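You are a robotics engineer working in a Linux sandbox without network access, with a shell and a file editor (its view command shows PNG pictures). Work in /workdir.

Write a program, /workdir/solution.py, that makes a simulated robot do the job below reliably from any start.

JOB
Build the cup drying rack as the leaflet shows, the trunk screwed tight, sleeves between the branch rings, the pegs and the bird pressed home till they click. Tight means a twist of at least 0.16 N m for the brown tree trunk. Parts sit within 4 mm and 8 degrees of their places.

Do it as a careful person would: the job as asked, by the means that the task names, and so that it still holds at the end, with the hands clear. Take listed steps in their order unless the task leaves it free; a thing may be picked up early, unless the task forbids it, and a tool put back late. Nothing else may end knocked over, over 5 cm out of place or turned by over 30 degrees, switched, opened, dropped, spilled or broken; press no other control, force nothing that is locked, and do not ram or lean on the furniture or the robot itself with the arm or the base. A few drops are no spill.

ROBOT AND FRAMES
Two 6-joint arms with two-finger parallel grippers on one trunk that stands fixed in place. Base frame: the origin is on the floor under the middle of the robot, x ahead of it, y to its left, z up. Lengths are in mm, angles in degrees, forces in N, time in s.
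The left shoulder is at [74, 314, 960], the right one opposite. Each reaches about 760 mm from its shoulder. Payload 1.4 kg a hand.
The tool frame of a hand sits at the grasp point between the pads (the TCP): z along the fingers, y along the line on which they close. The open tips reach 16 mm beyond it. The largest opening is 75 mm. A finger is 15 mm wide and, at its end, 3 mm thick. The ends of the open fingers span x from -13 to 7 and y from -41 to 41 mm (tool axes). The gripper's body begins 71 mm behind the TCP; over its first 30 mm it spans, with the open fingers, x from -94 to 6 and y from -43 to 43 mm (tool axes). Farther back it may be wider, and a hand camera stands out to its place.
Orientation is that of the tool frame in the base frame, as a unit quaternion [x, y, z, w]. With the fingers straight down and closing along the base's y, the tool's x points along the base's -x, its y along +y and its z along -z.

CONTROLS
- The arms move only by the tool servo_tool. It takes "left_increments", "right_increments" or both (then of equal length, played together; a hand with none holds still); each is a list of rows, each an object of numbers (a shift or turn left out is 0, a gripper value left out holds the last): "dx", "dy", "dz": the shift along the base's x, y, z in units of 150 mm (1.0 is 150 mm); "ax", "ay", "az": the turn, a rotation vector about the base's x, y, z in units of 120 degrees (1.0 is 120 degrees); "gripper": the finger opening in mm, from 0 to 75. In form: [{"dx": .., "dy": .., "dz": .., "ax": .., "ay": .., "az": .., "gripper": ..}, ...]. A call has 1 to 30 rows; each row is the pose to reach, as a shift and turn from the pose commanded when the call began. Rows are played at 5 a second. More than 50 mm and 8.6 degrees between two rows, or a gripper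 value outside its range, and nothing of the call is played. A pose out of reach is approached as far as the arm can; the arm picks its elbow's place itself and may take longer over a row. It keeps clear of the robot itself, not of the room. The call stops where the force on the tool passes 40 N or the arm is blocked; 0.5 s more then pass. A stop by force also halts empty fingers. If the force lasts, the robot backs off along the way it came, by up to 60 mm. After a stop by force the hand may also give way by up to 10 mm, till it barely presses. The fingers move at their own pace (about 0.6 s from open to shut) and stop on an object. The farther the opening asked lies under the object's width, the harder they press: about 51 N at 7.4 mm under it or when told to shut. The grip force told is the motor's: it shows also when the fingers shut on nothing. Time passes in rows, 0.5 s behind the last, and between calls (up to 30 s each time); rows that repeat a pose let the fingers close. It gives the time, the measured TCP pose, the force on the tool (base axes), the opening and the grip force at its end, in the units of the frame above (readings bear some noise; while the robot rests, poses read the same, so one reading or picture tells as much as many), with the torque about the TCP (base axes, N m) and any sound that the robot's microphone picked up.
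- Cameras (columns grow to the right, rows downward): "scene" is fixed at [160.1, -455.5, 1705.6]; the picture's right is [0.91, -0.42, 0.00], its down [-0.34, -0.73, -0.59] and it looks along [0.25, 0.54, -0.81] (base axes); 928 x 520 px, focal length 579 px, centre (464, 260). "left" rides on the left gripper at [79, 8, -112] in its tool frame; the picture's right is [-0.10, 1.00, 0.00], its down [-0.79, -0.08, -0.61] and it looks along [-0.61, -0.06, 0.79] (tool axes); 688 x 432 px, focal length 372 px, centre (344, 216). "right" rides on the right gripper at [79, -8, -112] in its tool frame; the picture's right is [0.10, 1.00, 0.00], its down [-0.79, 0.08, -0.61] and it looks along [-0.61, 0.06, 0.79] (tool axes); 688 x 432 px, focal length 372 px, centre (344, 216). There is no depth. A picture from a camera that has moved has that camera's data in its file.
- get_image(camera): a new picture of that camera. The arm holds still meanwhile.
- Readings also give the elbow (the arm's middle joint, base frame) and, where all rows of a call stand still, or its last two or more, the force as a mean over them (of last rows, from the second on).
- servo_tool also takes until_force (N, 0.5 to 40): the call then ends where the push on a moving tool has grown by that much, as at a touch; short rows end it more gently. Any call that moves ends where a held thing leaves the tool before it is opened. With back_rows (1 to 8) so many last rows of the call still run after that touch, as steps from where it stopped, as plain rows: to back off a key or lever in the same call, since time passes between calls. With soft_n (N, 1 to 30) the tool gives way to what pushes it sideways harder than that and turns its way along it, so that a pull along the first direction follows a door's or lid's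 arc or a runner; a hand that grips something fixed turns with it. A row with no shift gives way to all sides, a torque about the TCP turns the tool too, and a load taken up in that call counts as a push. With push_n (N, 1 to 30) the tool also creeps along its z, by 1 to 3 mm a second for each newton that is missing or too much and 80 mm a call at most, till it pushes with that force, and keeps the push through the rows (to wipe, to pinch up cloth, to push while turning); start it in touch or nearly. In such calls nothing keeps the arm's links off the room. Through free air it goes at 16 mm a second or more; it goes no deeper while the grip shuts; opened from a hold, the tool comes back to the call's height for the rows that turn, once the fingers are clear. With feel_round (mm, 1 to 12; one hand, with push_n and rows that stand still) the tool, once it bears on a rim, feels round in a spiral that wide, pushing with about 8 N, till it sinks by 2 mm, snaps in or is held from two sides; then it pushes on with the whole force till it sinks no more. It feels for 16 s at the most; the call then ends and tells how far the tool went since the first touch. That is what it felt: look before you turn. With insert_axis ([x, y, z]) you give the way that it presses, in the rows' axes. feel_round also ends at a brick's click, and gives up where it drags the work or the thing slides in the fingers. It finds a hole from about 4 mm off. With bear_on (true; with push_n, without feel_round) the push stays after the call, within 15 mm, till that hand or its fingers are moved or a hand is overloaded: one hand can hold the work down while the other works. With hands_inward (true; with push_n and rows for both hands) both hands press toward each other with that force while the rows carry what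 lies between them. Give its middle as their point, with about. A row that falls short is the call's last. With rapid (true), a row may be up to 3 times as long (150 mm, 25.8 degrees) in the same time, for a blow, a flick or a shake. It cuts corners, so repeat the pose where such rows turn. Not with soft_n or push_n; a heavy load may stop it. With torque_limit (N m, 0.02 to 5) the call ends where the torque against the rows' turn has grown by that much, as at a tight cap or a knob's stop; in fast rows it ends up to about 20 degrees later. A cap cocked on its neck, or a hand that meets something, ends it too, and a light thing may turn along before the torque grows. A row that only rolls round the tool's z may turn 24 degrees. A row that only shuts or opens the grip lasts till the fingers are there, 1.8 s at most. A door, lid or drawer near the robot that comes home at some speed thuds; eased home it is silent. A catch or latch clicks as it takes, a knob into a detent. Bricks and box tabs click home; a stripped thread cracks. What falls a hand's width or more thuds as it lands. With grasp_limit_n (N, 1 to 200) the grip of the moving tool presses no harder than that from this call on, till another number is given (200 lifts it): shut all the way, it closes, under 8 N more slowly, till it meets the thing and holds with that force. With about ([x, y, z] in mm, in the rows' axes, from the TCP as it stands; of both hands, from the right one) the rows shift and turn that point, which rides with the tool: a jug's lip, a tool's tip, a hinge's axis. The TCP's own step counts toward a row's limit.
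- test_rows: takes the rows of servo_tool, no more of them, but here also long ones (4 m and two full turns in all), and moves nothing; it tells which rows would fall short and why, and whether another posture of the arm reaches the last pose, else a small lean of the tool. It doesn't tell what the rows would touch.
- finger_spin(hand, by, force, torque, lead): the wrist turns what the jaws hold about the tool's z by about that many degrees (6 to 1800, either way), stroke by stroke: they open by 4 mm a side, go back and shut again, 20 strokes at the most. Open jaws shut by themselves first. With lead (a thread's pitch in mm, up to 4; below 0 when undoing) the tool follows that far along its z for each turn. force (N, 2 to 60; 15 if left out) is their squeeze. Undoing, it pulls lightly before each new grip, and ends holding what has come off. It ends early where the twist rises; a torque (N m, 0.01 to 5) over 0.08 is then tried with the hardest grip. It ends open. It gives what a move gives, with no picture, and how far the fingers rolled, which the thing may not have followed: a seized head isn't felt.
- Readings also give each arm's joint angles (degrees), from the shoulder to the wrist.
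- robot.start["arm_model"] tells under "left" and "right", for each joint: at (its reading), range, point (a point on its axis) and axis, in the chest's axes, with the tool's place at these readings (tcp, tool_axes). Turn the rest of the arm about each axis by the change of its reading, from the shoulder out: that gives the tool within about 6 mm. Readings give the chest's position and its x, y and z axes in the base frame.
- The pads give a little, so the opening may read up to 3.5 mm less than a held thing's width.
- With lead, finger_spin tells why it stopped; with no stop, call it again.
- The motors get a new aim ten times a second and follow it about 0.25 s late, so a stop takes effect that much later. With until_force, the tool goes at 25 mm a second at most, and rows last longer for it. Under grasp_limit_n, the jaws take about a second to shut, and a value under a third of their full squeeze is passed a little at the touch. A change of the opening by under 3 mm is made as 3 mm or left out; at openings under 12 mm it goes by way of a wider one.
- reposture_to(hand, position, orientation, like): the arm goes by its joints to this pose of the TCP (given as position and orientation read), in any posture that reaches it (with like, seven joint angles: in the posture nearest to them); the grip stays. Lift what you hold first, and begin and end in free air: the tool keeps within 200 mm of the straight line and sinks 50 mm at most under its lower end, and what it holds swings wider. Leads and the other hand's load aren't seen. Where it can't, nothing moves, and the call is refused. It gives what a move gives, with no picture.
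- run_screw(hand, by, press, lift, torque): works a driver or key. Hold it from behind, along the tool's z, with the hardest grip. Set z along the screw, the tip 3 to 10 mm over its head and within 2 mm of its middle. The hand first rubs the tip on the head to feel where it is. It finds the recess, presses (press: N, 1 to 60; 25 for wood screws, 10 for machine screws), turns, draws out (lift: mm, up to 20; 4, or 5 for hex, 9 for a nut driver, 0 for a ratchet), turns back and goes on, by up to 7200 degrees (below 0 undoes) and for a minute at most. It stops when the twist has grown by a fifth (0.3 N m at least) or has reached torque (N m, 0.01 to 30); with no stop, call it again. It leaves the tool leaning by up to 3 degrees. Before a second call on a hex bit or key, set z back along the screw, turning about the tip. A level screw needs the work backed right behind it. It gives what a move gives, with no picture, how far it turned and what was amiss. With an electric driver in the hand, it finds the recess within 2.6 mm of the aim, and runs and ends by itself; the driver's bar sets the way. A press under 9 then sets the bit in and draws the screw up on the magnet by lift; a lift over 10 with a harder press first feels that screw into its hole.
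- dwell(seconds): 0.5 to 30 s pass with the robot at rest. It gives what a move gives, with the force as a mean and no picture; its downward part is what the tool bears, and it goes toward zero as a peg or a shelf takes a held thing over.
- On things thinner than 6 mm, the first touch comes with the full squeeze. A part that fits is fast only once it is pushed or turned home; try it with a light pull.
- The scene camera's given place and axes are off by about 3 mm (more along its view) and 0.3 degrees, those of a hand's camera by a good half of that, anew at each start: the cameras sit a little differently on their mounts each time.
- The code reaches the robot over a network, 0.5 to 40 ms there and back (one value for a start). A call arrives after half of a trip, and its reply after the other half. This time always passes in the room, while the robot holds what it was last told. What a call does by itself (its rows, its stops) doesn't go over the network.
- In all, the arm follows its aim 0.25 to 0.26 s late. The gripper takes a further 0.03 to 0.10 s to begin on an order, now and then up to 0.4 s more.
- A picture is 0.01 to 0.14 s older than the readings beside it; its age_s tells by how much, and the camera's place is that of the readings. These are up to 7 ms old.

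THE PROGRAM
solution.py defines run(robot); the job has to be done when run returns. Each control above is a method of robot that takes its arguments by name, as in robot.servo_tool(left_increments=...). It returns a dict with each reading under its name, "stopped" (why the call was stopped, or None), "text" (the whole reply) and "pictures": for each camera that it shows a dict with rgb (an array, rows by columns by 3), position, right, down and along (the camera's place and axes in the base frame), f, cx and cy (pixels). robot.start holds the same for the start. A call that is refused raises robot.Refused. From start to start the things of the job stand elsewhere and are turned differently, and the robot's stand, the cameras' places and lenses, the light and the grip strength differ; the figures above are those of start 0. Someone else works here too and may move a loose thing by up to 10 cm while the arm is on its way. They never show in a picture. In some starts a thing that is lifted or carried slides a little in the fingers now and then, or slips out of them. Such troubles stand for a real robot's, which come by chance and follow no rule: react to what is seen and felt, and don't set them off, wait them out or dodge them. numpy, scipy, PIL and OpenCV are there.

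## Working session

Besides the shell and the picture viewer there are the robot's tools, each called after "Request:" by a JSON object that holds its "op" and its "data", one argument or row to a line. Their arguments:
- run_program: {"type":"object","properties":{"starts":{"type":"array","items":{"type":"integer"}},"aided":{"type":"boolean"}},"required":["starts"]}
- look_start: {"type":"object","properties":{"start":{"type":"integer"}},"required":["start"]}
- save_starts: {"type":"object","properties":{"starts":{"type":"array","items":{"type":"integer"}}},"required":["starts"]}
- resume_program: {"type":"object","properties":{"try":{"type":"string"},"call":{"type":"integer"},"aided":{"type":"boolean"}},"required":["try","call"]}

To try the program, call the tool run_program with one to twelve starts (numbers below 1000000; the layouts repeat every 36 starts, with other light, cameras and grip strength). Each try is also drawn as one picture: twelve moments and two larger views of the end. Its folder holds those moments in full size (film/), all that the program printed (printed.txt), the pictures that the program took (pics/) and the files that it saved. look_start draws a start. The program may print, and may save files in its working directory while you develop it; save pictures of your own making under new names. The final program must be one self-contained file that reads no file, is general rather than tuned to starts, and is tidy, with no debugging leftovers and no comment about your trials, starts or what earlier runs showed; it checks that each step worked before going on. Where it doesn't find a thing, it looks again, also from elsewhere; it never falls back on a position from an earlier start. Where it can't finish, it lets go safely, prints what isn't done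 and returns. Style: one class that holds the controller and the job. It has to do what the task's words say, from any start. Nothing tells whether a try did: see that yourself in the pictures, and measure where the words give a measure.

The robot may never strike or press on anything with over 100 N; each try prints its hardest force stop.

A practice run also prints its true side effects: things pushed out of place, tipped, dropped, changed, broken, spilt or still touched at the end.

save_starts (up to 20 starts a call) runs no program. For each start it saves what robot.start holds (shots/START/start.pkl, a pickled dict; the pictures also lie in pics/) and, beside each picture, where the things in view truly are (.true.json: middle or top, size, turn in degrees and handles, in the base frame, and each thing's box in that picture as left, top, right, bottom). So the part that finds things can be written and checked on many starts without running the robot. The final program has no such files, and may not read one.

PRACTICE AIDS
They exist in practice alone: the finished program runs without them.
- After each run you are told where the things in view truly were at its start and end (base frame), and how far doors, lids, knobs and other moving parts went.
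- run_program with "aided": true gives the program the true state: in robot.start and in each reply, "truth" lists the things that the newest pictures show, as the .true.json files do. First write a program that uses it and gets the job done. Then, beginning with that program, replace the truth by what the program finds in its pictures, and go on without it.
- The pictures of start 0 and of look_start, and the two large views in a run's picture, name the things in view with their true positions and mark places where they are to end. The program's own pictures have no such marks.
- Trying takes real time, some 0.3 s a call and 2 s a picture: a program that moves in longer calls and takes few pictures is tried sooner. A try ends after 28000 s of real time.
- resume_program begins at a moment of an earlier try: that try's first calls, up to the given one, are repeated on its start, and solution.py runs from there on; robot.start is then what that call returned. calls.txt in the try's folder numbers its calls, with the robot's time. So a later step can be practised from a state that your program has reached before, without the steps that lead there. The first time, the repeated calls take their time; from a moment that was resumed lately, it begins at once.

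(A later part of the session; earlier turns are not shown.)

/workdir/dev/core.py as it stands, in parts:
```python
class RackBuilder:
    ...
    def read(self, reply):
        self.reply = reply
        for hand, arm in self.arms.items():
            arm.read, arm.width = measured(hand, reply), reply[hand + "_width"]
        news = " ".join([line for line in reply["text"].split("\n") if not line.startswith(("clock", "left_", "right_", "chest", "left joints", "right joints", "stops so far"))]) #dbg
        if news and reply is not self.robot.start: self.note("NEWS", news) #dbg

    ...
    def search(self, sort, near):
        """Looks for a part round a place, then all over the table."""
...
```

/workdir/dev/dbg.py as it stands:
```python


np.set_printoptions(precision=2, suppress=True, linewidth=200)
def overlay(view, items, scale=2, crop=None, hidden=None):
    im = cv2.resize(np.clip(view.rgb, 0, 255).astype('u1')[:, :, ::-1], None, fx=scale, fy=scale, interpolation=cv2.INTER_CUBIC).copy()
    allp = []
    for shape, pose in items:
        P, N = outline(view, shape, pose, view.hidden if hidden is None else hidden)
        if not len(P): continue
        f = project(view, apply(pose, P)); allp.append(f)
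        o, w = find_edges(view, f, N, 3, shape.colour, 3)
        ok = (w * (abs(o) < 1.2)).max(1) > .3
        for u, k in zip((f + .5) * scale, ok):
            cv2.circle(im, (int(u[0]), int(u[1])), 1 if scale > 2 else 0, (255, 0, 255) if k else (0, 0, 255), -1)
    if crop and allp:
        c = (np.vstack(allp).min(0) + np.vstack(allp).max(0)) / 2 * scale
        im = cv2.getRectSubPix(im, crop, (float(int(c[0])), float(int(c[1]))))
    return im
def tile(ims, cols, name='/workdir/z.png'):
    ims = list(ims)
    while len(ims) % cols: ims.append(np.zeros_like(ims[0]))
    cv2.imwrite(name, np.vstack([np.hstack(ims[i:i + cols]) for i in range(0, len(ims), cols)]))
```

```bash
cd /workdir/runs; python3 - <<'EOF'
import re,collections
R=collections.defaultdict(list)
for s in (14,19,6,8):
    L=open(f'037_start{s}/log.txt').read().split('\n')
    for i,l in enumerate(L):
        if ' RES ' in l:
            m=re.search(r'RES (\S+) (\(.*?\)) (.*)',l); v=[list(map(float,x.split())) for x in re.findall(r'\[(.*?)\]',m[3])]
            bm=next((x for x in L[i:i+6] if 'base moved' in x),'[0 0]'); b=list(map(float,re.search(r'\[(.*?)\]',bm)[1].split()))
            R[m[2],m[1]].append('/'.join('%.0f'%p[2] for p in v)+' b%.0f'%((b[0]**2+b[1]**2)**.5))
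for k,v in R.items(): print('%-11s %-5s'%k,' | '.join('%-20s'%x for x in v))
EOF
grep -E "NEWS|TROUBLE" 037_start4/log.txt | cut -c1-170 | head; grep -E "base off|haul|gap|offsets" 037_start4/log.txt | cut -c1-170|head;  grep NEWS 037_start8/log.txt | cut -c1-250 | head -4
```

```text
(0, 0)      old   -4/-5/-5/-13 b1      | -6/-10/-12/-13 b2    | -8/-13/-13/-13 b1    | -6/-10/-12/-12 b1   
(0, 0)      d4s   -3/-6/-7/-7 b0       | -2/-4/-6/-6 b1       | -5/-10/-14/-14 b2    | -6/-11/-13/-12 b1   
(0, 0)      d3s   -1/-3/-3/-4 b1       | -1/-3/-3/-12 b1      | -3/-5/-5/-5 b1       | -5/-7/-12/-12 b1    
(0, 0)      feel  1/-5 b5              | -1/-4 b1             | -1/-5 b1             | -4/-12 b1           
(0, 1.5)    old   -3/-7/-7/-8 b1       | -12/-15/-15/-15 b2   | -5/-10/-13/-14 b1    | -12/-13/-13/-14 b1  
(0, 1.5)    d4s   -2/-4/-5/-5 b3       | -4/-5/-5/-4 b3       | -4/-7/-14/-14 b1     | -1/-3/-4/-4 b1      
(0, 1.5)    d3s   -2/-4/-4/-4 b2       | -4/-6/-6/-6 b2       | -6/-7/-12/-13 b1     | 0/-1/-2/-7 b1       
(0, 1.5)    feel  -2/-6 b3             | -2/-5 b2             | -5/-13 b1            | 0/-3 b2             
(-2, -1.5)  old   -7/-15/-15/-16 b1    | -9/-15/-14/-15 b2    | -13/-14/-14/-15 b1   | -5/-7/-12/-12 b2    
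(-2, -1.5)  d4s   -9/-12/-14/-14 b0    | -8/-13/-16/-15 b3    | -1/-3/-4/-4 b2       | -2/-4/-4/-4 b1      
(-2, -1.5)  d3s   0/-2/-3/-3 b1        | -6/-8/-13/-14 b2     | -1/-4/-5/-5 b2       | -2/-4/-4/-4 b2      
(-2, -1.5)  feel  0/-4 b3              | -3/-4 b2             | -2/-4 b1             | -2/-3 b2            
(2, 0)      old   -5/-7/-7/-7 b1       | -2/-3/-2/-3 b2       | -1/-3/-2/-13 b2      | -6/-11/-12/-12 b2   
(2, 0)      d4s   -2/-4/-4/-4 b2       | -1/-3/-3/-3 b2       | -3/-5/-6/-5 b1       | -4/-12/-13/-13 b5   
(2, 0)      d3s   -0/-2/-2/-2 b3       | -1/-2/-2/-3 b3       | -2/-3/-5/-5 b1       | -1/-2/-4/-4 b2      
(2, 0)      feel  -1/-13 b2            | -1/-11 b1            | -2/-4 b1             | -1/-3 b1            
(-3, 2.5)   old   -13/-15/-15/-16 b1   | -2/-2/-3/-3 b2       | -2/-3/-3/-3 b1       | -1/-2/-1/-1 b0      
(-3, 2.5)   d4s   -2/-4/-3/-3 b2       | -2/-2/-3/-3 b1       | -1/-1/-2/-2 b2      
(-3, 2.5)   d3s   -2/-3/-4/-4 b1       | -2/-3/-3/-3 b1       | -1/-1/-1/-2 b1      
(-3, 2.5)   feel  -2/-4 b1             | -2/-4 b3             | -1/-3 b0            
  34 NEWS left hand out of reach, approached as far as the arm can: row 8 (row 8: the arm would meet the robot's body; short by 19.0 mm and 5.0 degrees)
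  34 TROUBLE the left arm stopped short (out of reach)
  44 NEWS left hand out of reach, approached as far as the arm can: row 7 (row 7: the arm would meet the robot's body; short by 12.0 mm and 2.0 degrees)
  44 TROUBLE the left arm stopped short (out of reach)
  53 NEWS left hand out of reach, approached as far as the arm can: row 7 (row 7: the arm would meet the robot's body; short by 12.0 mm and 2.0 degrees)
  53 TROUBLE the left arm stopped short (out of reach)
  62 NEWS left hand out of reach, approached as far as the arm can: row 8 (row 8: the arm would meet the robot's body; short by 7.0 mm and 1.0 degrees)
  62 TROUBLE the left arm stopped short (out of reach)
  72 NEWS left hand out of reach, approached as far as the arm can: row 8 (row 8: the arm would meet the robot's body; short by 13.0 mm and 2.0 degrees)
  72 TROUBLE the left arm stopped short (out of reach)
  20 offsets [-0.6 -0.  -0.4 -1.3 -1.6  5.2 -1.3 -2.1 -0.5  1.6  0.4 -0.2 -2.1  3.8  0.6 -2.2  1.9  0.2] rms [0.4 0.8 0.8 0.7 1.  0.6]
  22 offsets [-0.6  0.  -0.4 -1.3 -1.6  5.2 -1.3 -2.2 -0.5  1.6  0.4 -0.1 -2.2  3.8  0.5 -2.4  2.1 -0. ] rms [0.4 0.8 0.8 0.7 1.  0.6]
  33 route 1 gap -82 -82
  37 route 1 gap -79 -72
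  43 route 1 gap -83 -83
  46 route 1 gap -80 -68
  52 route 1 gap -83 -83
  55 route 1 gap -82 -71
  61 route 1 gap -82 -82
  65 route 1 gap -81 -74
 116 NEWS the right tool went since the first touch: [-0.1, -0.2, 0.0]
 179 NEWS the right tool went since the first touch: [-1.6, 1.7, -2.5]
 246 NEWS the right tool went since the first touch: [0.4, -0.3, -1.3]
 336 NEWS the right tool went since the first touch: [0.4, -0.2, -0.8]
```

```bash
cd /workdir/runs; grep -E " at |RES|lined" 037_start8/log.txt | sed -n '22,62p' | sed 's/  */ /g; s/\[\[.*//' | cut -c1-150
```

```text
 122 at [ 14.3 -49. -3.6] lean 4.0 held 0.65/53 w0.44 by [ 0. -0. -0. 0. -0. -0.] sw 0.0 base 0.93/156 by [-0.6 -0.3 -0.5 -0. 0.1 -0. ]
 124 lined up in 2 [ 0.5 -0.1 -0. ] from 0.7 
 128 RES old (0, 1.5) [ 0.2 -0.9 -12.2] [ -2.7 -0.3 -13.1] [ -0.3 -0.4 -13.1] [ -0.4 -0.3 -13.5]
 131 at [ 13.6 -49.1 -7.4] lean 1.1 held 0.67/55 w0.48 by [-0.1 0. 0. 0. 0.1 -0. ] sw 0.1 base 0.92/157 by [0.4 0.4 0.6 0.1 0. 0.2]
 135 at [ 16.2 -49.8 7.6] lean 4.6 held 0.69/95 w0.70 by [ 0.2 -0. -0. -0.1 -0.1 0.1] sw 0.0 base 0.96/153 by [-0. -0.7 0. -0.1 -0.1 -0.3]
 142 lined up in 7 [ 0.4 0.4 -0. ] from 3.0 
 143 at [ 17.8 -50.8 5.5] lean 5.1 held 0.71/97 w0.71 by [-0. -0. 0. -0.1 0. 0.1] sw -0.0 base 0.97/152 by [-0.1 0.4 -0.1 -0. -0. 0.1]
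 145 lined up in 2 [0.3 0.3 0.1] from 0.7 
 149 RES d4s (0, 1.5) [ 1.2 -1.4 -1.3] [-5.6 -0.2 -3.3] [-5. -0.9 -4.3] [-2.9 -1.2 -4.2]
 152 at [ 9.5 -48.2 15.1] lean 3.1 held 0.74/102 by [-0.1 0.1 -0. 0.1 0. -0.1] sw 0.1 base 0.95/154 by [-1. -0.5 0.3 0.1 -0.2 -0.4]
 156 at [ 21.6 -53.8 14.8] lean 6.1 held 0.72/98 by [ 0.2 -0.2 -0.1 -0.2 -0. 0.1] sw -0.1 base 1.00/165 by [-0.7 1.1 -0.5 -0.2 0.1 0. ]
 162 lined up in 6 [-0.6 -0.2 0.2] from 2.7 
 166 RES d3s (0, 1.5) [ 0.9 -1.9 0.5] [-3.6 -0.7 -1.1] [-3.3 0.2 -1.8] [-0.8 -0.3 -7.3]
 169 at [ 10.8 -47.1 9.5] lean 4.0 held 0.72/98 w0.72 by [-0.3 0.1 0.1 0.2 0.1 -0.1] sw 0.1 base 0.96/160 by [ 0.9 -1. 0.6 0.3 -0.1 0. ]
 173 at [ 22. -53.8 8.3] lean 6.3 held 0.72/99 by [ 0.3 -0.1 -0.1 -0.2 -0.1 0.1] sw -0.1 base 0.99/159 by [-1.2 0.8 -0.5 -0.2 0.1 -0.1]
 175 lined up in 2 [0.2 0.3 0. ] from 4.2 
 176 at [ 18. -50.6 5.3] lean 5.7 held 0.70/96 w0.71 by [-0.1 0. 0. 0.1 0. 0. ] sw -0.0 base 0.96/151 by [-0.2 0.2 -0.1 -0.1 0. 0.1]
 176 lined up in 0 [0. 0.4 0.1] from 0.4 []
 179 RES feel (0, 1.5) [-0. -3. 0.4] [10.4 0.4 -2.8]
 181 at [ 13.7 -49.1 -1.4] lean 7.3 held 0.63/57 w0.51 by [-0. 0. 0.1 0.1 -0.1 -0.1] sw -0.0 base 0.92/146 by [ 1.3 0.9 -0.2 0.1 0.1 0.4]
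 185 at [ 20.2 -50.3 5.4] lean 4.8 held 0.73/99 by [ 0.1 0. -0. 0. -0.1 0.1] sw -0.0 base 0.96/150 by [-0.9 0. 0.2 -0. -0. -0.3]
 193 lined up in 8 [-0.1 0.5 0.4] from 2.6 
 197 RES old (-2, -1.5) [ 1.5 0.1 -4.6] [-2.5 1. -6.6] [ 0.1 0.2 -11.6] [ -0.3 0.5 -12.4]
 200 at [ 11.3 -48.2 4.4] lean 2.1 held 0.72/98 w0.71 by [-0.1 0.1 -0. 0.2 0.1 -0.1] sw 0.0 base 0.94/153 by [ 1.5 0.1 0.7 0.1 -0. 0.3]
 204 at [ 26.7 -51. 11.1] lean 6.2 held 0.73/99 by [ 0.1 -0.2 -0. -0.3 -0. 0.1] sw -0.1 base 0.99/162 by [-1.6 0.8 -0.4 -0.1 0. -0.2]
 211 lined up in 7 [-0.4 -0.1 0. ] from 4.8 
 212 at [ 22.6 -48.6 8.7] lean 5.3 held 0.72/98 by [ 0. 0.1 -0. 0.1 -0. -0. ] sw -0.1 base 1.00/150 by [-0.1 0.4 0.1 0. -0. 0. ]
 215 lined up in 3 [-0.2 -0.3 -0. ] from 0.8 
 219 RES d4s (-2, -1.5) [ 3.2 0.6 -2. ] [-3. -0.3 -4.5] [-2.2 -0.9 -4.5] [-0.4 -0.2 -4.5]
 222 at [ 10.7 -47.6 10.9] lean 2.6 held 0.74/101 by [-0.2 0.1 0.1 0.2 0.1 -0.1] sw 0.1 base 0.95/158 by [ 1. -1.1 0.4 0.1 -0.1 0.1]
 226 at [ 24.3 -49.7 9.1] lean 5.9 held 0.73/100 by [ 0.2 -0.1 -0.1 -0.2 -0. 0.1] sw -0.1 base 0.99/156 by [-1.4 0.6 -0.5 -0. 0.1 -0.2]
 229 lined up in 3 [0.1 0.4 0. ] from 2.7 
 233 RES d3s (-2, -1.5) [ 2.9 -0.8 -1.9] [-2.2 -0.9 -3.5] [-2.3 -1.3 -4.3] [-0.2 -1.4 -4.2]
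 236 at [ 12.2 -47.7 10.8] lean 3.0 held 0.73/100 by [-0.1 0.1 0. 0.2 0. -0.1] sw 0.1 base 0.95/158 by [ 1.3 -1.6 0.5 -0.1 -0.1 0.1]
 240 at [ 21. -49. 9.1] lean 5.5 held 0.70/95 w0.70 by [ 0.1 -0.1 0. -0.2 -0. 0.1] sw -0.1 base 0.98/150 by [-0.7 1.2 -0.6 -0. 0. -0.2]
 243 lined up in 3 [-0.1 -0.1 -0.2] from 1.7 
 246 RES feel (-2, -1.5) [ 3.8 0.4 -2. ] [ 6.7 -0.9 -2.8]
 248 at [ 14.1 -47.3 -2.6] lean 8.1 held 0.66/54 w0.49 by [-0.1 0.1 0.1 0.2 0. -0.1] sw 0.0 base 0.92/143 by [-0.5 -2. 0.2 0.1 0.2 0.1]
 252 at [ 7.9 -47.6 3.8] lean 4.1 held 0.72/98 by [ 0.2 0.1 -0.1 0.1 -0.2 0.1] sw -0.0 base 0.93/153 by [ 0.5 0.7 0.1 0.1 0. -0. ]
 260 lined up in 8 [ 1.6 2.6 -0. ] from 8.2 
 261 at [ 13. -48. 4.7] lean 5.0 held 0.67/90 w0.68 by [-0.2 -0.1 0.1 -0. 0.2 0. ] sw 0.0 base 0.95/151 by [-0.1 -0.7 -0.5 -0.1 0. -0. ]
```

```bash
cd /workdir/dev; ls; wc -l *.py; cat mk.sh; cat harness.py
```

```text
L.py
M.py
S.py
a1.py
a2.py
a3.py
b1.py
core.py
core0.py
dbg.py
e1.py
e10.py
e11.py
e12.py
e13.py
e14.py
e15.py
e16.py
e17.py
e18.py
e2.py
e20.py
e21.py
e3.py
e4.py
e5.py
e6.py
e7.py
e8.py
e9.py
ed.py
ex.sh
f1.py
fx.sh
geo.py
harness.py
kit.py
lay.py
lib0.py
load.py
mk.sh
ml.py
mont.py
p1.py
res5.pkl
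shapefit.py
shapes.py
st.py
t1.py
t2.py
t3.py
t4.py
t5.py
t6.py
t7.py
t8.py
t9.py
vis.py
x1.py
     7 L.py
    16 M.py
     5 S.py
    17 a1.py
    76 a2.py
    36 a3.py
    16 b1.py
   866 core.py
   174 core0.py
    22 dbg.py
    17 e1.py
    23 e10.py
    14 e11.py
    12 e12.py
    15 e13.py
    29 e14.py
    36 e15.py
    29 e16.py
    29 e17.py
    15 e18.py
    47 e2.py
    11 e20.py
    18 e21.py
    15 e3.py
    34 e4.py
    20 e5.py
    21 e6.py
    20 e7.py
    26 e8.py
    20 e9.py
     8 ed.py
    11 f1.py
   166 geo.py
    39 harness.py
    67 kit.py
    13 lay.py
    72 lib0.py
     7 load.py
     9 ml.py
     9 mont.py
    45 p1.py
    41 shapefit.py
   142 shapes.py
    14 st.py
    18 t1.py
    12 t2.py
     4 t3.py
    14 t4.py
    30 t5.py
     4 t6.py
    17 t7.py
    19 t8.py
    25 t9.py
   250 vis.py
    88 x1.py
  2810 total
#!/bin/bash
# mk.sh [folder call [stop]]
cd /workdir; cat dev/geo.py dev/shapes.py dev/vis.py dev/kit.py dev/core.py dev/dbg.py dev/harness.py > solution.py
if [ -n "$2" ]; then echo "
def run(robot):
    B = restore(robot, '$1', $2); B.stop = ${3:-99}; guarded(B, B.build)" >> solution.py
else echo "
def run(robot):
    B = RackBuilder(Counted(robot)); B.stop = ${1:-99}; guarded(B, B.build)" >> solution.py; fi
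python3 -c "exec(open('/workdir/solution.py').read())"


import pickle, os, glob, time, traceback, io
class Counted:
    def __init__(self, robot, n=0):
        self._r, self.n, self.start, self.Refused = robot, n, robot.start, robot.Refused
    def __getattr__(self, name):
        f = getattr(self._r, name)
        def call(*a, **k):
            self.n += 1
            return f(*a, **k)
        return call
ALLK = {s[0].name: s[0] for s in LEAFLET}
class P_(pickle.Pickler):
    def persistent_id(self, o): return o.name if isinstance(o, SimpleNamespace) and hasattr(o, 'pinch') and hasattr(o, 'tilts') else None
class U_(pickle.Unpickler):
    def persistent_load(self, n): return ALLK[n]
T0 = time.time(); LOGF = []; META = []
def _note(self, *a):
    if not LOGF: LOGF.append(open('log.txt', 'w'))
    print('%4d' % self.robot.n, *a, file=LOGF[0], flush=True)
def _keep(self, v):
    v.n = self.robot.n; META.append({**{k: x for k, x in vars(v).items() if k not in ('rgb', 'hidden')}, 'width': self.arms[v.hand].width, 'base': self.base, 'grasp': self.held and self.held.grasp, 'kind': self.held and self.held.kind.name, 'seated': [(p.kind.name, p.seat) for p in self.seated]})
    pickle.dump(META, open('meta.pkl', 'wb'))
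def _show(self, v, items):
    cv2.imwrite('o%04d.jpg' % v.n, overlay(v, items, 1))
def _checkpoint(self, tag):
    d = {k: v for k, v in self.__dict__.items() if k not in ('robot', 'reply', 'view', 'items', 'items2')}
    P_(open(f'state_{self.robot.n}.pkl', 'wb')).dump(d); self.note('CHECKPOINT', tag, 't=%.0f' % (time.time() - T0))
RackBuilder.note, RackBuilder.keep, RackBuilder.show, RackBuilder.checkpoint, RackBuilder.stop = _note, _keep, _show, _checkpoint, 99
RackBuilder.skip = ()
def restore(robot, folder, n):
    B = RackBuilder.__new__(RackBuilder); B.__dict__.update(U_(open(f'/workdir/runs/{folder}/state_{n}.pkl', 'rb')).load())
    B.robot = Counted(robot, n); B.read(robot.start); return B
def guarded(B, f):
    try: f()
    except Exception as e:
        B.note('CRASH', traceback.format_exc()[-900:]); print('CRASH', B.robot.n, repr(e))
    print('seated', len(B.seated), 'calls', B.robot.n, 'real %.0f' % (time.time() - T0))
```

```bash
cd /workdir/dev; sed -n 1,420p core.py
```

```text
class RackBuilder:
    """Controller and job. Poses are 4 x 4 matrices; a step that fails raises RuntimeError and is tried anew."""

    def __init__(self, robot):
        self.robot = robot
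        self.arms = {hand: SimpleNamespace(offset=np.zeros(6), lag=FRICTION_LAG.copy(), fine=FRICTION_LAG.copy(),
                                           synced=np.ones(6, bool)) for hand in HANDS}
        self.read(robot.start)
        for hand, arm in self.arms.items():
            picture = robot.start["pictures"][hand]
            camera = shift(*picture["position"])
            axes = np.column_stack([picture[axis] for axis in ("right", "down", "along")])
            camera[:3, :3] = Rotation.from_matrix(axes).as_matrix()
            arm.mount = inv(forward(hand, arm.read)) @ camera
            arm.aim = arm.read.copy()
        self.base, self.base_doubt = None, None
        self.trays, self.far = {}, 900.0
        self.loose, self.seated, self.held = [], [], None
        self.active, self.clicked = None, False

    # ------------------------------------------------------------ moving

    def read(self, reply):
        self.reply = reply
        for hand, arm in self.arms.items():
            arm.read, arm.width = measured(hand, reply), reply[hand + "_width"]
        news = " ".join([line for line in reply["text"].split("\n") if not line.startswith(("clock", "left_", "right_", "chest", "left joints", "right joints", "stops so far"))]) #dbg
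        if news and reply is not self.robot.start: self.note("NEWS", news) #dbg

    def joints(self, hand):
        return self.arms[hand].read + self.arms[hand].offset

    def tool(self, hand):
        return forward(hand, self.joints(hand))

    def holds(self, hand):
        return self.held is not None and self.held.hand == hand

    def send(self, hand, aims, grip=None, pressing=False):
        """Plays aims for the joints as rows; a stop is a fault unless the hand is meant to press."""
        arm = self.arms[hand]
        start, poses = forward(hand, arm.aim), forward(hand, np.clip(aims, JOINT_LOW + 0.3, JOINT_HIGH - 0.3))
        steps = np.hstack([(poses[:, :3, 3] - start[:3, 3]) / 150, to_vector(poses @ inv(start))[:, 3:] / 120])
        fingers = {} if grip is None else {"gripper": float(grip)}
        rows = [dict(zip(("dx", "dy", "dz", "ax", "ay", "az"), map(float, step)), **fingers) for step in steps]
        self.read(self.robot.servo_tool(**{hand + "_increments": rows}))
        arm.aim = inverse(hand, poses[-1])
        self.clicked |= any(sound in self.reply["text"] for sound in ("snap", "click"))
        if self.reply["stopped"] or "out of reach" in self.reply["text"]:
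            self.note("STOP lead", (arm.aim - arm.read).round(1), self.reply[hand + "_ft_force"]) #dbg
            arm.aim = arm.read + np.clip(arm.aim - arm.read, -arm.lag, arm.lag) * (not self.reply["stopped"])
            arm.synced[:] = False
            if not pressing:
                raise RuntimeError(f"the {hand} arm stopped short ({self.reply['stopped'] or 'out of reach'})")

    def follow(self, hand, path, pace=25.0, grip=None, wait=0, free=True):
        """Leads the joints along a path; each aim runs ahead of its joint by the lag that friction causes.

        pace is the longest step in mm, and wait the number of rows given to the fingers first. From a move through
        free air the lags are learnt.
        """
        arm = self.arms[hand]
        path = np.vstack([arm.read, np.atleast_2d(path) - arm.offset])
        if joint_room(path[1:]).min() < -5:
            raise RuntimeError(f"a pose is out of the {hand} arm's reach")
        aims, way, anchor = [arm.aim] * (1 + wait), np.zeros(6), arm.read
        slack = np.clip(arm.aim - arm.read, -arm.lag, arm.lag) * 0.6
        for first, last in zip(path, path[1:]):
            moving = np.abs(last - anchor) > 0.06
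            way, anchor = np.where(moving, np.sign(last - anchor), way), np.where(moving, last, anchor)
            slack = np.where(way != 0, way * arm.lag, slack)
            for aim in stepped(hand, first, last, pace, min(6.5, pace / 3)) + slack:
                aims += list(stepped(hand, aims[-1], np.clip(aim, JOINT_LOW + 0.3, JOINT_HIGH - 0.3), 42, 7.5))
        aims, before = aims[1:] + aims[-1:] * 2, arm.read
        for k in range(0, len(aims), 30):
            self.send(hand, aims[k:k + 30], grip)
        if free:
            moved = (np.abs(arm.read - before) > 0.4) & (way != 0)
            error = arm.read + way * arm.lag - arm.aim
            arm.lag -= 0.12 * np.clip(error * way, -1, 1) * (moved & arm.synced)
            arm.aim = arm.aim + error * moved * np.where(arm.synced, 0.25, 1.0)
            arm.synced |= moved

    def glide(self, hand, pose, pace=10.0, **options):
        """Moves the tool in a straight line."""
        now = self.tool(hand)
        count = 1 + int(norm(pose[:3, 3] - now[:3, 3]) / 20)
        self.follow(hand, inverse(hand, between(now, pose, np.arange(1, count + 1) / count)), pace, **options)

    def rise(self, hand, height, **options):
        """Moves the tool straight up, as far as the arm reaches."""
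        heights = np.linspace(0, height, 8)
        room = joint_room(inverse(hand, shift(z=heights) @ self.tool(hand)))
        self.glide(hand, shift(z=heights[max(0, np.argmax(np.append(room, 0) < 2) - 1)]) @ self.tool(hand), **options)

    def fingers(self, hand, width):
        self.send(hand, [self.arms[hand].aim] * 4, width)

    def press(self, hand, force, point, drag=0.0, shake=0.0):
        """Pushes down with a point of the tool; it may also drag it towards the camera's side and shake it across."""
        arm = self.arms[hand]
        across = (0, 0, 1, 1, -1, -1, 1, 1, -1, -1, 0, 0) if shake else (0, 0)
        pushes = apply(turn(2, yaw_of(self.tool(hand))), [(drag, shake * side, -force) for side in across])
        aims = [arm.read + yield_under(hand, self.joints(hand), point, push) + 1.5 * SHOULDER_ONLY for push in pushes]
        rows = list(stepped(hand, arm.aim, aims[0], 14, 2.5, least=3))
        for aim in aims:
            rows += list(stepped(hand, rows[-1], aim, 42, 7.5))
        self.send(hand, rows[:30], pressing=True)

    def ease(self, hand):
        """Takes the load off the arm."""
        arm = self.arms[hand]
        for _ in range(2):
            if np.any(np.abs(arm.aim - arm.read) > 0.6 * arm.lag):
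                self.send(hand, stepped(hand, arm.aim, arm.read, 20, 3, least=3))

    # ------------------------------------------------------------ keeping clear

    def obstacles(self, but=None):
        points = [apply(part.pose, part.kind.shape.points) for part in self.loose if part is not but]
        points += [apply(self.base @ part.seat, part.kind.shape.points) for part in self.seated if part is not but]
        points += [apply(tray, tray_rim(hand)) for hand, tray in self.trays.items()]
        return np.vstack([np.empty((0, 3)), *points])

    def clearance(self, hand, poses, width, points):
        """Distance of the hand, at each of many poses, from points, the table, the robot's stand and the leaflet."""
        corners = apply(poses, np.vstack([box((-94, 8), (-43, 43), (-66, -101)), CAMERA_AT[hand]]))
        x, y, z = np.moveaxis(corners, -1, 0)
        stand = np.minimum(np.hypot(np.maximum(x - STAND_FRONT, 0), np.maximum(z - STAND_TOP, 0)),
                           np.hypot(x - ARM_FOOT[hand][0], y - ARM_FOOT[hand][1]) - 70)
        gaps = np.minimum(np.minimum(stand, self.far + 0.4 * (z - TABLE) - x), z - BASE_TOP)
        gaps = np.minimum(gaps[:, :-1].min(1), gaps[:, -1] - 22)
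        for k, pose in enumerate(poses):
            seen = apply(inv(pose), points)
            seen = seen[(np.abs(seen - (0, 0, -130)) < (145, 100, 185)).all(1)]
            gaps[k] = min(gaps[k], hand_distance(hand, width, seen).min(initial=40))
        return gaps

    def margin(self, hand, poses, width, points, lifts=(0.0,), up=0.0):
        """How safe each of many poses is, in mm of clearance; nearness to a joint's limit counts likewise."""
        flat = poses.reshape(-1, 4, 4)
        margins = np.minimum(*(joint_room(inverse(hand, shift(z=z) @ flat)) for z in (0.0, up))) / 2.5
        for z in lifts:
            live = margins > 0
            if live.any():
                margins[live] = np.minimum(margins[live], self.clearance(hand, shift(z=z) @ flat[live], width, points))
        return margins.reshape(poses.shape[:-2])

    def travel(self, hand, pose, grip=None):
        """Goes to a pose by the way that keeps best clear of everything; the other arm makes room first."""
        if self.active != hand:
            self.park(HANDS[1 - HANDS.index(hand)])
            self.active = hand
        self.follow(hand, self.route(hand, pose, grip), 30.0, grip)

    def park(self, hand):
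        side = 1 if hand == "left" else -1
        pose = shift(300, side * 440, 1000) @ hand_down(side * 25, 5)
        if norm(self.tool(hand)[:3, 3] - pose[:3, 3]) > 20:
            self.follow(hand, self.route(hand, pose), 30.0)

    def route(self, hand, pose, grip=None):
        ends = np.array([self.joints(hand), inverse(hand, pose)])
        ways = [ends]
        for height, pull in ((30, 0), (60, 0), (60, 60), (110, 0), (110, 70), (170, 0), (170, 90), (230, 70), (230, 150)):
            vias = np.array([raised(hand, joints, height, pull) for joints in ends])
            ways += [np.vstack([ends[0], via, ends[1]]) for via in (vias, vias[0], vias[1]) if joint_room(via).min() > 5]
        points, width = self.obstacles()[::3], max(self.arms[hand].width, grip or 0)
        load = np.array([[0.0, 0.0, 16.0]])
        if self.holds(hand):
            load = np.vstack([load, apply(self.held.grasp, self.held.kind.shape.points[::6])])
        tree, best = cKDTree(np.vstack([points, [0, 0, 0]])), (np.inf, None)
        for way in ways:
            joints = np.vstack([stepped(hand, first, last, 16, 5) for first, last in zip(way, way[1:])])
            if len(joints) >= best[0]:
                continue
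            poses = forward(hand, joints)
            carried = apply(poses, load)
            gaps = np.minimum(tree.query(carried, distance_upper_bound=40)[0], carried[..., 2] - BASE_TOP).min(1)
            gaps = np.minimum(gaps, self.clearance(hand, poses, width, points))
            cost = len(joints) + (np.maximum(32 - gaps, 0) ** 3).sum() / 150
            if cost < best[0]:
                best = cost, way[1:]
                worst = gaps.min(), gaps[2:-3].min(initial=99) #dbg
        if worst[1] < 15: self.note("route", len(best[1]), "gap %.0f %.0f" % worst) #dbg
        return best[1]

    # ------------------------------------------------------------ seeing

    def look(self, hand):
        arm, tool = self.arms[hand], self.tool(hand)
        view = make_view(self.robot.get_image(camera=hand)["pictures"][hand], tool @ arm.mount)
        view.hand, view.read, view.tool = hand, arm.read, tool
        view.hidden = paint(view, hand_solids(arm.width), tool, 5)
        self.keep(view) #dbg
        return view

    def look_at(self, hand, target, height, aside=0.0):
        """Takes a picture of a place from about that height, from a direction that lies aside of the arm's own."""
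        yaw, tilt, z, back = np.meshgrid(bearing(target - ARM_FOOT[hand]) + aside * np.linspace(1, 0, 4),
                                         np.arange(0, 36, 5.0), height + np.array([0, 30, 60]), (0, 40, -40))
        behind = apply(hand_down(0, tilt), self.arms[hand].mount[:3, 3])
        reach = (z + behind[..., 2] - target[2]) * np.tan(np.radians(tilt + 27)) + behind[..., 0] + back
        poses = shift(target[0], target[1], z) @ turn(2, yaw) @ shift(-reach) @ hand_down(0, tilt)
        wish = tilt / 10 + np.abs(yaw - yaw.flat[0]) / 12 + (z - height) / 25 + np.abs(back) / 15
        margins = self.margin(hand, poses, 75, self.obstacles()[::3])
        gaps = self.clearance(hand, poses.reshape(-1, 4, 4), 75, self.obstacles()[::9]).reshape(yaw.shape)
        best = np.argmax(5 * np.minimum(margins, 3) + 0.5 * np.minimum(gaps, 25) - wish)
        self.travel(hand, poses.reshape(-1, 4, 4)[best], grip=None if self.holds(hand) else 75)
        return self.look(hand)

    def cover(self, view, parts, grow=4):
        """What the hand and some seated parts hide."""
        hidden = view.hidden.copy()
        for part in parts:
            hidden |= paint(view, part.kind.standing.solids, self.base @ part.seat, grow)
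        return hidden

    def search_base(self, view):
        """The base anywhere in a picture: its rough place, and its fit if that is sound."""
        xs, ys = np.arange(120, 760, 6.0), np.arange(-330, 380, 6.0)
        chart = top_down(view, 1.5 * likeness(view.rgb, "lawn") - 0.5, BASE_TOP, xs, ys)
        covered, rough = best_rectangle(chart, xs, ys, BASE_HALF - 3, np.arange(0, 180, 6))
        if covered < 0.1:
            return None, None
        rough, fits = shift(z=BASE_TOP) @ rough, []
        for flip in (0, 180):
            for along in (0, -14, 14):
                pose = rough @ shift(along) @ turn(2, flip)
                hidden = view.hidden.copy()
                for part in self.seated:
                    hidden |= paint(view, part.kind.standing.solids, pose @ part.seat, 8)
                found = fit(view, BASE_EDGE, pose, spread((10, 10, 16), 4), hidden, draws=4000)
                found = fit(view, BASE, found.pose, summed(2 * found.doubt, spread(3, 1.2)), hidden, draws=3000)
                fits.append(fit(view, BASE, found.pose, spread(2, 1), hidden))
        best = max(fits, key=lambda found: found.share)
        self.note("search base %.2f %d" % (best.share, best.count), to_vector(best.pose)); self.show(view, [(BASE, best.pose)]) #dbg
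        return rough, best if best.share > 0.8 and best.count > 120 or best.share > 0.93 and best.count > 55 else None

    def find_base(self, hand):
        """Looks for the base, from one side after another, and notes where it stands."""
        middle = np.array([430.0, 20.0, BASE_TOP])
        target = middle if self.base is None else self.base[:3, 3]
        for aside in (0, 0, 35, -35, 20, -20):
            view = self.look_at(hand, target, 985 if self.base is None or self.seated else 940, aside)
            rough, found = self.search_base(view)
            if found:
                self.set_base(found.pose)
                return view, found
            target = middle if rough is None else rough[:3, 3]
        raise RuntimeError("the base was not found")

    def set_base(self, pose):
        self.base, self.base_doubt = shift(*pose[:2, 3], BASE_TOP) @ turn(2, yaw_of(pose)), None

    def see_rack(self, view, load=0, play=1.0, stack=False):
        """Refines the base's pose from its marks and, if asked, from what stands on the stud; play is how far it may have slid."""
        camera = inv(self.base) @ view.pose
        doubt = spread(2.5, 0.7, camera) if self.base_doubt is None else summed(self.base_doubt, spread(0.3, 0.08, camera))
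        doubt = summed(doubt, spread((play, play, 0), (0, 0, 0.5 * play)))
        found = fit(view, BASE, self.base, doubt, self.cover(view, self.seated) | load)
        sure = found.share > 0.7 and found.count > 30
        text = "base %.2f/%d" % (found.share, found.count); before = self.base; items = [(BASE, found.pose)] #dbg
        if sure:
            self.base, doubt = found.pose, found.doubt
        pile = [part for part in self.seated if norm(part.seat[:2, 3] - STUD) < 5] if stack else []
        for part in pile:
            others = [other for other in pile if other.seat[2, 3] > part.seat[2, 3] + 5]
            found = fit(view, posed(part.kind.shape, part.seat), self.base, summed(doubt, spread(0.15, 0.1, part.seat)),
                        self.cover(view, others, 2) | load)
            text += " %s %.2f/%d" % (part.kind.name[:3], found.share, found.count); items.append((part.kind.shape, found.pose @ part.seat)) #dbg
            if found.share > 0.6 and found.count > 25:
                self.base, doubt, sure = found.pose, found.doubt, True
        self.base_doubt = doubt
        self.text = text + " by %s" % to_vector(inv(before) @ self.base).round(1); self.items = items #dbg
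        return sure

    def calibrate(self):
        """Finds each arm's joint offsets from several pictures of the base."""
        sights = []
        for hand in ("left", "right"):
            view, found = self.find_base(hand)
            for aside, tilt, back, height in ((50, 0, 70, 150), (-40, 0, 90, 130), (0, 20, 60, 160), (0, -10, 60, 100), (None,) * 4):
                if found.share > 0.8 and found.count > 60:
                    sights.append((hand, view.read, inv(view.pose) @ found.pose))
                    shifts = self.solve_offsets(sights)
                if aside is None:
                    break
                out = self.base[:3, 3] - ARM_FOOT[hand]
                pose = (shift(*self.base[:3, 3]) @ turn(2, aside + bearing(out))
                        @ shift(-back, 0, height) @ hand_down(0, tilt))
                poses = shift(*np.outer(-out[:2] / norm(out[:2]), np.arange(0, 160, 10))) @ pose
                room = joint_room(inverse(hand, poses))
                self.travel(hand, poses[np.argmax(np.minimum(room, 4))])
                view = self.look(hand)
                found = fit(view, BASE, self.base, spread(6, 1.6, inv(self.base) @ view.pose), draws=3000)
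                self.note("calib %.2f %d" % (found.share, found.count)) if found.share < .9 else 0 #dbg
        for hand, own in zip(HANDS, shifts):
            self.arms[hand].mount = shift(*own) @ self.arms[hand].mount

    def solve_offsets(self, sights):
        """Joint offsets and the base's pose that explain all sights of it; gives the shifts of the cameras."""
        def misfit(values):
            base, own = shift(*values[:3]) @ turn(2, values[3]), dict(zip(HANDS, values[4:].reshape(2, 9)))
            errors = [own[hand] / (0.7, 0.8, 1.0, 2.0, 1.5, 2.0, 1.2, 1.2, 1.2) for hand in HANDS] + [[values[2] - BASE_TOP]]
            for hand, joints, seen in sights:
                camera = forward(hand, joints + own[hand][:6]) @ shift(*own[hand][6:]) @ self.arms[hand].mount
                errors.append(to_vector(seen @ inv(base) @ camera) / (1, 1, 1, 0.2, 0.2, 0.2))
            return np.concatenate(errors)

        start = np.concatenate([self.base[:3, 3], [yaw_of(self.base)], np.zeros(18)])
        result = least_squares(misfit, start, loss="soft_l1", f_scale=1.5)
        self.set_base(shift(*result.x[:3]) @ turn(2, result.x[3]))
        for hand, own in zip(HANDS, result.x[4:].reshape(2, 9)):
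            self.arms[hand].offset = own[:6]
        if len(sights) > 8: self.note("offsets", result.x[4:].round(1), "rms", result.fun[19:].reshape(-1, 6).std(0).round(1)) #dbg
        return result.x[4:].reshape(2, 9)[:, 6:]

    def survey(self, hand):
        """Finds a hand's tray and the parts in it."""
        side, (colour, half) = 1 if hand == "left" else -1, TRAYS[hand]
        xs, ys = np.arange(150, 780, 3.0), side * 300 + np.arange(-340, 340, 3.0)
        target, chart = np.array([self.base[0, 3], self.base[1, 3] + side * 290, TRAY_FLOOR]), 0
        kinds = list({id(step[0]): step[0] for step in LEAFLET if step[0].hand == hand}.values())
        for k, (aside, across) in enumerate(((0, 0), (0, 70), (0, -70), (30, 0), (-30, 0), (20, 90), (-20, -90))):
            view = self.look_at(hand, target + side * across * Y, 965, aside)
            chart = chart + top_down(view, likeness(view.rgb, colour) - 0.15, TRAY_RIM - 1, xs, ys)
            covered, self.trays[hand] = best_rectangle(np.clip(chart, -0.3, 1), xs, ys, half, np.arange(-16, 16.1, 1))
            target = self.trays[hand][:3, 3] + TRAY_FLOOR * Z
            self.note("tray %.2f" % covered, to_vector(self.trays[hand])[[0, 1, 5]]) #dbg
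            for sort in kinds:
                self.spot(view, sort, lambda place: norm(place[:2] - target[:2]) < 260)
            self.show(view, [(p.kind.standing, p.pose) for p in self.loose]) #dbg
            if k >= 2 and not any(map(self.missing, kinds)):
                break

    def missing(self, sort):
        """How many parts of a sort are still to be found."""
        return sum(step[0] is sort for step in LEAFLET) - sum(part.kind is sort for part in self.loose + self.seated)

    def spot(self, view, sort, wanted):
        """Adds the standing parts of a sort that a picture shows to the loose ones, or betters their poses."""
        step = {5: 5, 90: 10, 180: 9, 360: 45}[sort.period]
        yaws = np.arange(-18, 19, step) + 90 if sort is HOOP else np.arange(0, sort.period, step)
        fits = [fit(view, sort.standing, pose, spread((4, 4, 1), (0.7, 0.7, step / 2)))
                for pose in proposals(view, sort.standing, shift(z=sort.floor) @ turn(2, yaws), wanted, 10)]
        taken = self.cover(view, self.seated, 0)
        for found in sorted(fits, key=lambda found: -found.share ** 3 * found.count):
            whole = len(outline(view, sort.standing, found.pose, None, 10000)[0])
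            body, worth = paint(view, sort.standing.solids, found.pose), found.share ** 3 * found.count / max(whole, 1)
            if found.share < 0.8 or found.count < max(25, 0.55 * whole) or (body & taken).sum() > 0.4 * body.sum():
                continue
            taken |= body
            rivals = [part for part in self.loose if norm(part.pose[:2, 3] - found.pose[:2, 3]) < 21]
            if not rivals and not self.missing(sort):
                rivals = sorted((part for part in self.loose if part.kind is sort), key=lambda part: part.worth)[:1]
                if not rivals:
                    return
            if all(part.worth < worth for part in rivals) and (self.missing(sort) or any(part.kind is sort for part in rivals)):
                self.loose = [part for part in self.loose if not any(part is rival for rival in rivals)]
                self.loose.append(SimpleNamespace(kind=sort, pose=upright(found.pose), worth=worth))

    def search(self, sort, near):
        """Looks for a part round a place, then all over the table."""
        side = 1 if sort.hand == "left" else -1
        tray, base = self.trays[sort.hand][:3, 3], self.base[:3, 3]
        for place, aside in ((near, 0), (near + 60 * Y, 30), (near - 60 * Y, -30), (tray + side * 60 * Y, 0), ((tray + base) / 2, 0), (base, 0)):
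            view = self.look_at(sort.hand, np.append(place[:2], TRAY_FLOOR), 940, aside)
            self.spot(view, sort, lambda place: 170 < place[0] < self.far + 30 and abs(place[1]) < 640)
            self.show(view, [(p.kind.standing, p.pose) for p in self.loose]) #dbg
            if not self.missing(sort):
                return

    # ------------------------------------------------------------ the base

    def work_place(self):
        """Where the base can be turned between the trays, and how it must stand for both arms to reach all of it."""
        middles = [tray[0, 3] for tray in self.trays.values()]
        x, y = (grid.ravel() for grid in np.meshgrid(min(middles) + np.arange(-80, 100, 5.0), np.arange(-200, 260, 2.0)))
        spots = shift(x, y, BASE_TOP)
        gaps = np.min([norm(np.maximum(np.abs((inv(self.trays[hand]) @ spots)[:, :2, 3]) - TRAYS[hand][1], 0), axis=1)
                       for hand in HANDS], axis=0) - 160
        near = np.abs(x - np.minimum(390, 385 + 0.5 * y))
        spot = spots[np.argmax(np.minimum(gaps, 20) - 0.01 * np.abs(y - 30) - 0.4 * near)]
        self.note("gap", gaps.max()) #dbg
        bearings = [bearing(spot[:3, 3] - ARM_FOOT[hand]) for hand in HANDS]
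        return spot @ turn(2, np.mean(bearings) + 45)

    def bring_base(self):
        goal = self.work_place()
        for _ in range(8):
            self.find_base(self.active)
            away, angle = goal[:3, 3] - self.base[:3, 3], wrap(yaw_of(goal) - yaw_of(self.base))
            self.note("base off", away, angle) #dbg
            if norm(away) < 12 and abs(angle) < 7:
                return
            shifts = np.linspace(0, 1, 2 + int(norm(away) / 15)) if norm(away) > 5 else np.zeros(1)
            turns = np.linspace(0, angle, 2 + int(abs(angle) / 8))[1:] if abs(angle) > 3 else np.zeros(0)
            way = shift(*np.outer(away, shifts)) @ self.base
            self.haul(np.concatenate([way, way[-1] @ turn(2, turns)]))
        raise RuntimeError("the base could not be brought within reach")

    def haul(self, way):
        """Spreads the fingers in the well and slides the base along as much of a way as one grip allows."""
        yaw, tilt = (grid.ravel() for grid in np.meshgrid(np.arange(0, 360, 12.0), (5.0, 15.0, 25.0, 35.0)))
        holds, points, plans = shift(*WELL, -5) @ hand_down(yaw, tilt) @ shift(z=-10), self.obstacles()[::3], []
        for hand in HANDS:
            margins = np.full((len(way), len(holds)), -1.0)
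            margins[0] = self.margin(hand, way[0] @ holds, 32, points, lifts=(0, 40), up=50)
            for k in range(1, len(way)):
                live = margins[k - 1] > 4
                margins[k, live] = np.minimum(margins[k - 1, live], self.margin(hand, way[k] @ holds[live], 32, points, up=40))
            steps = (margins > 4).sum(0)
            worth = steps + np.minimum(margins[steps - 1, np.arange(len(holds))], 12) / 6 - tilt / 30 + (hand == self.active)
            plans.append((worth.max(), hand, holds[worth.argmax()], steps[worth.argmax()]))
        _, hand, hold, steps = max(plans, key=lambda plan: plan[0])
        self.note("haul", hand, steps, "of", len(way), "tilt %.0f" % (180 - lean_of(hold))) #dbg
        if steps < 2:
```

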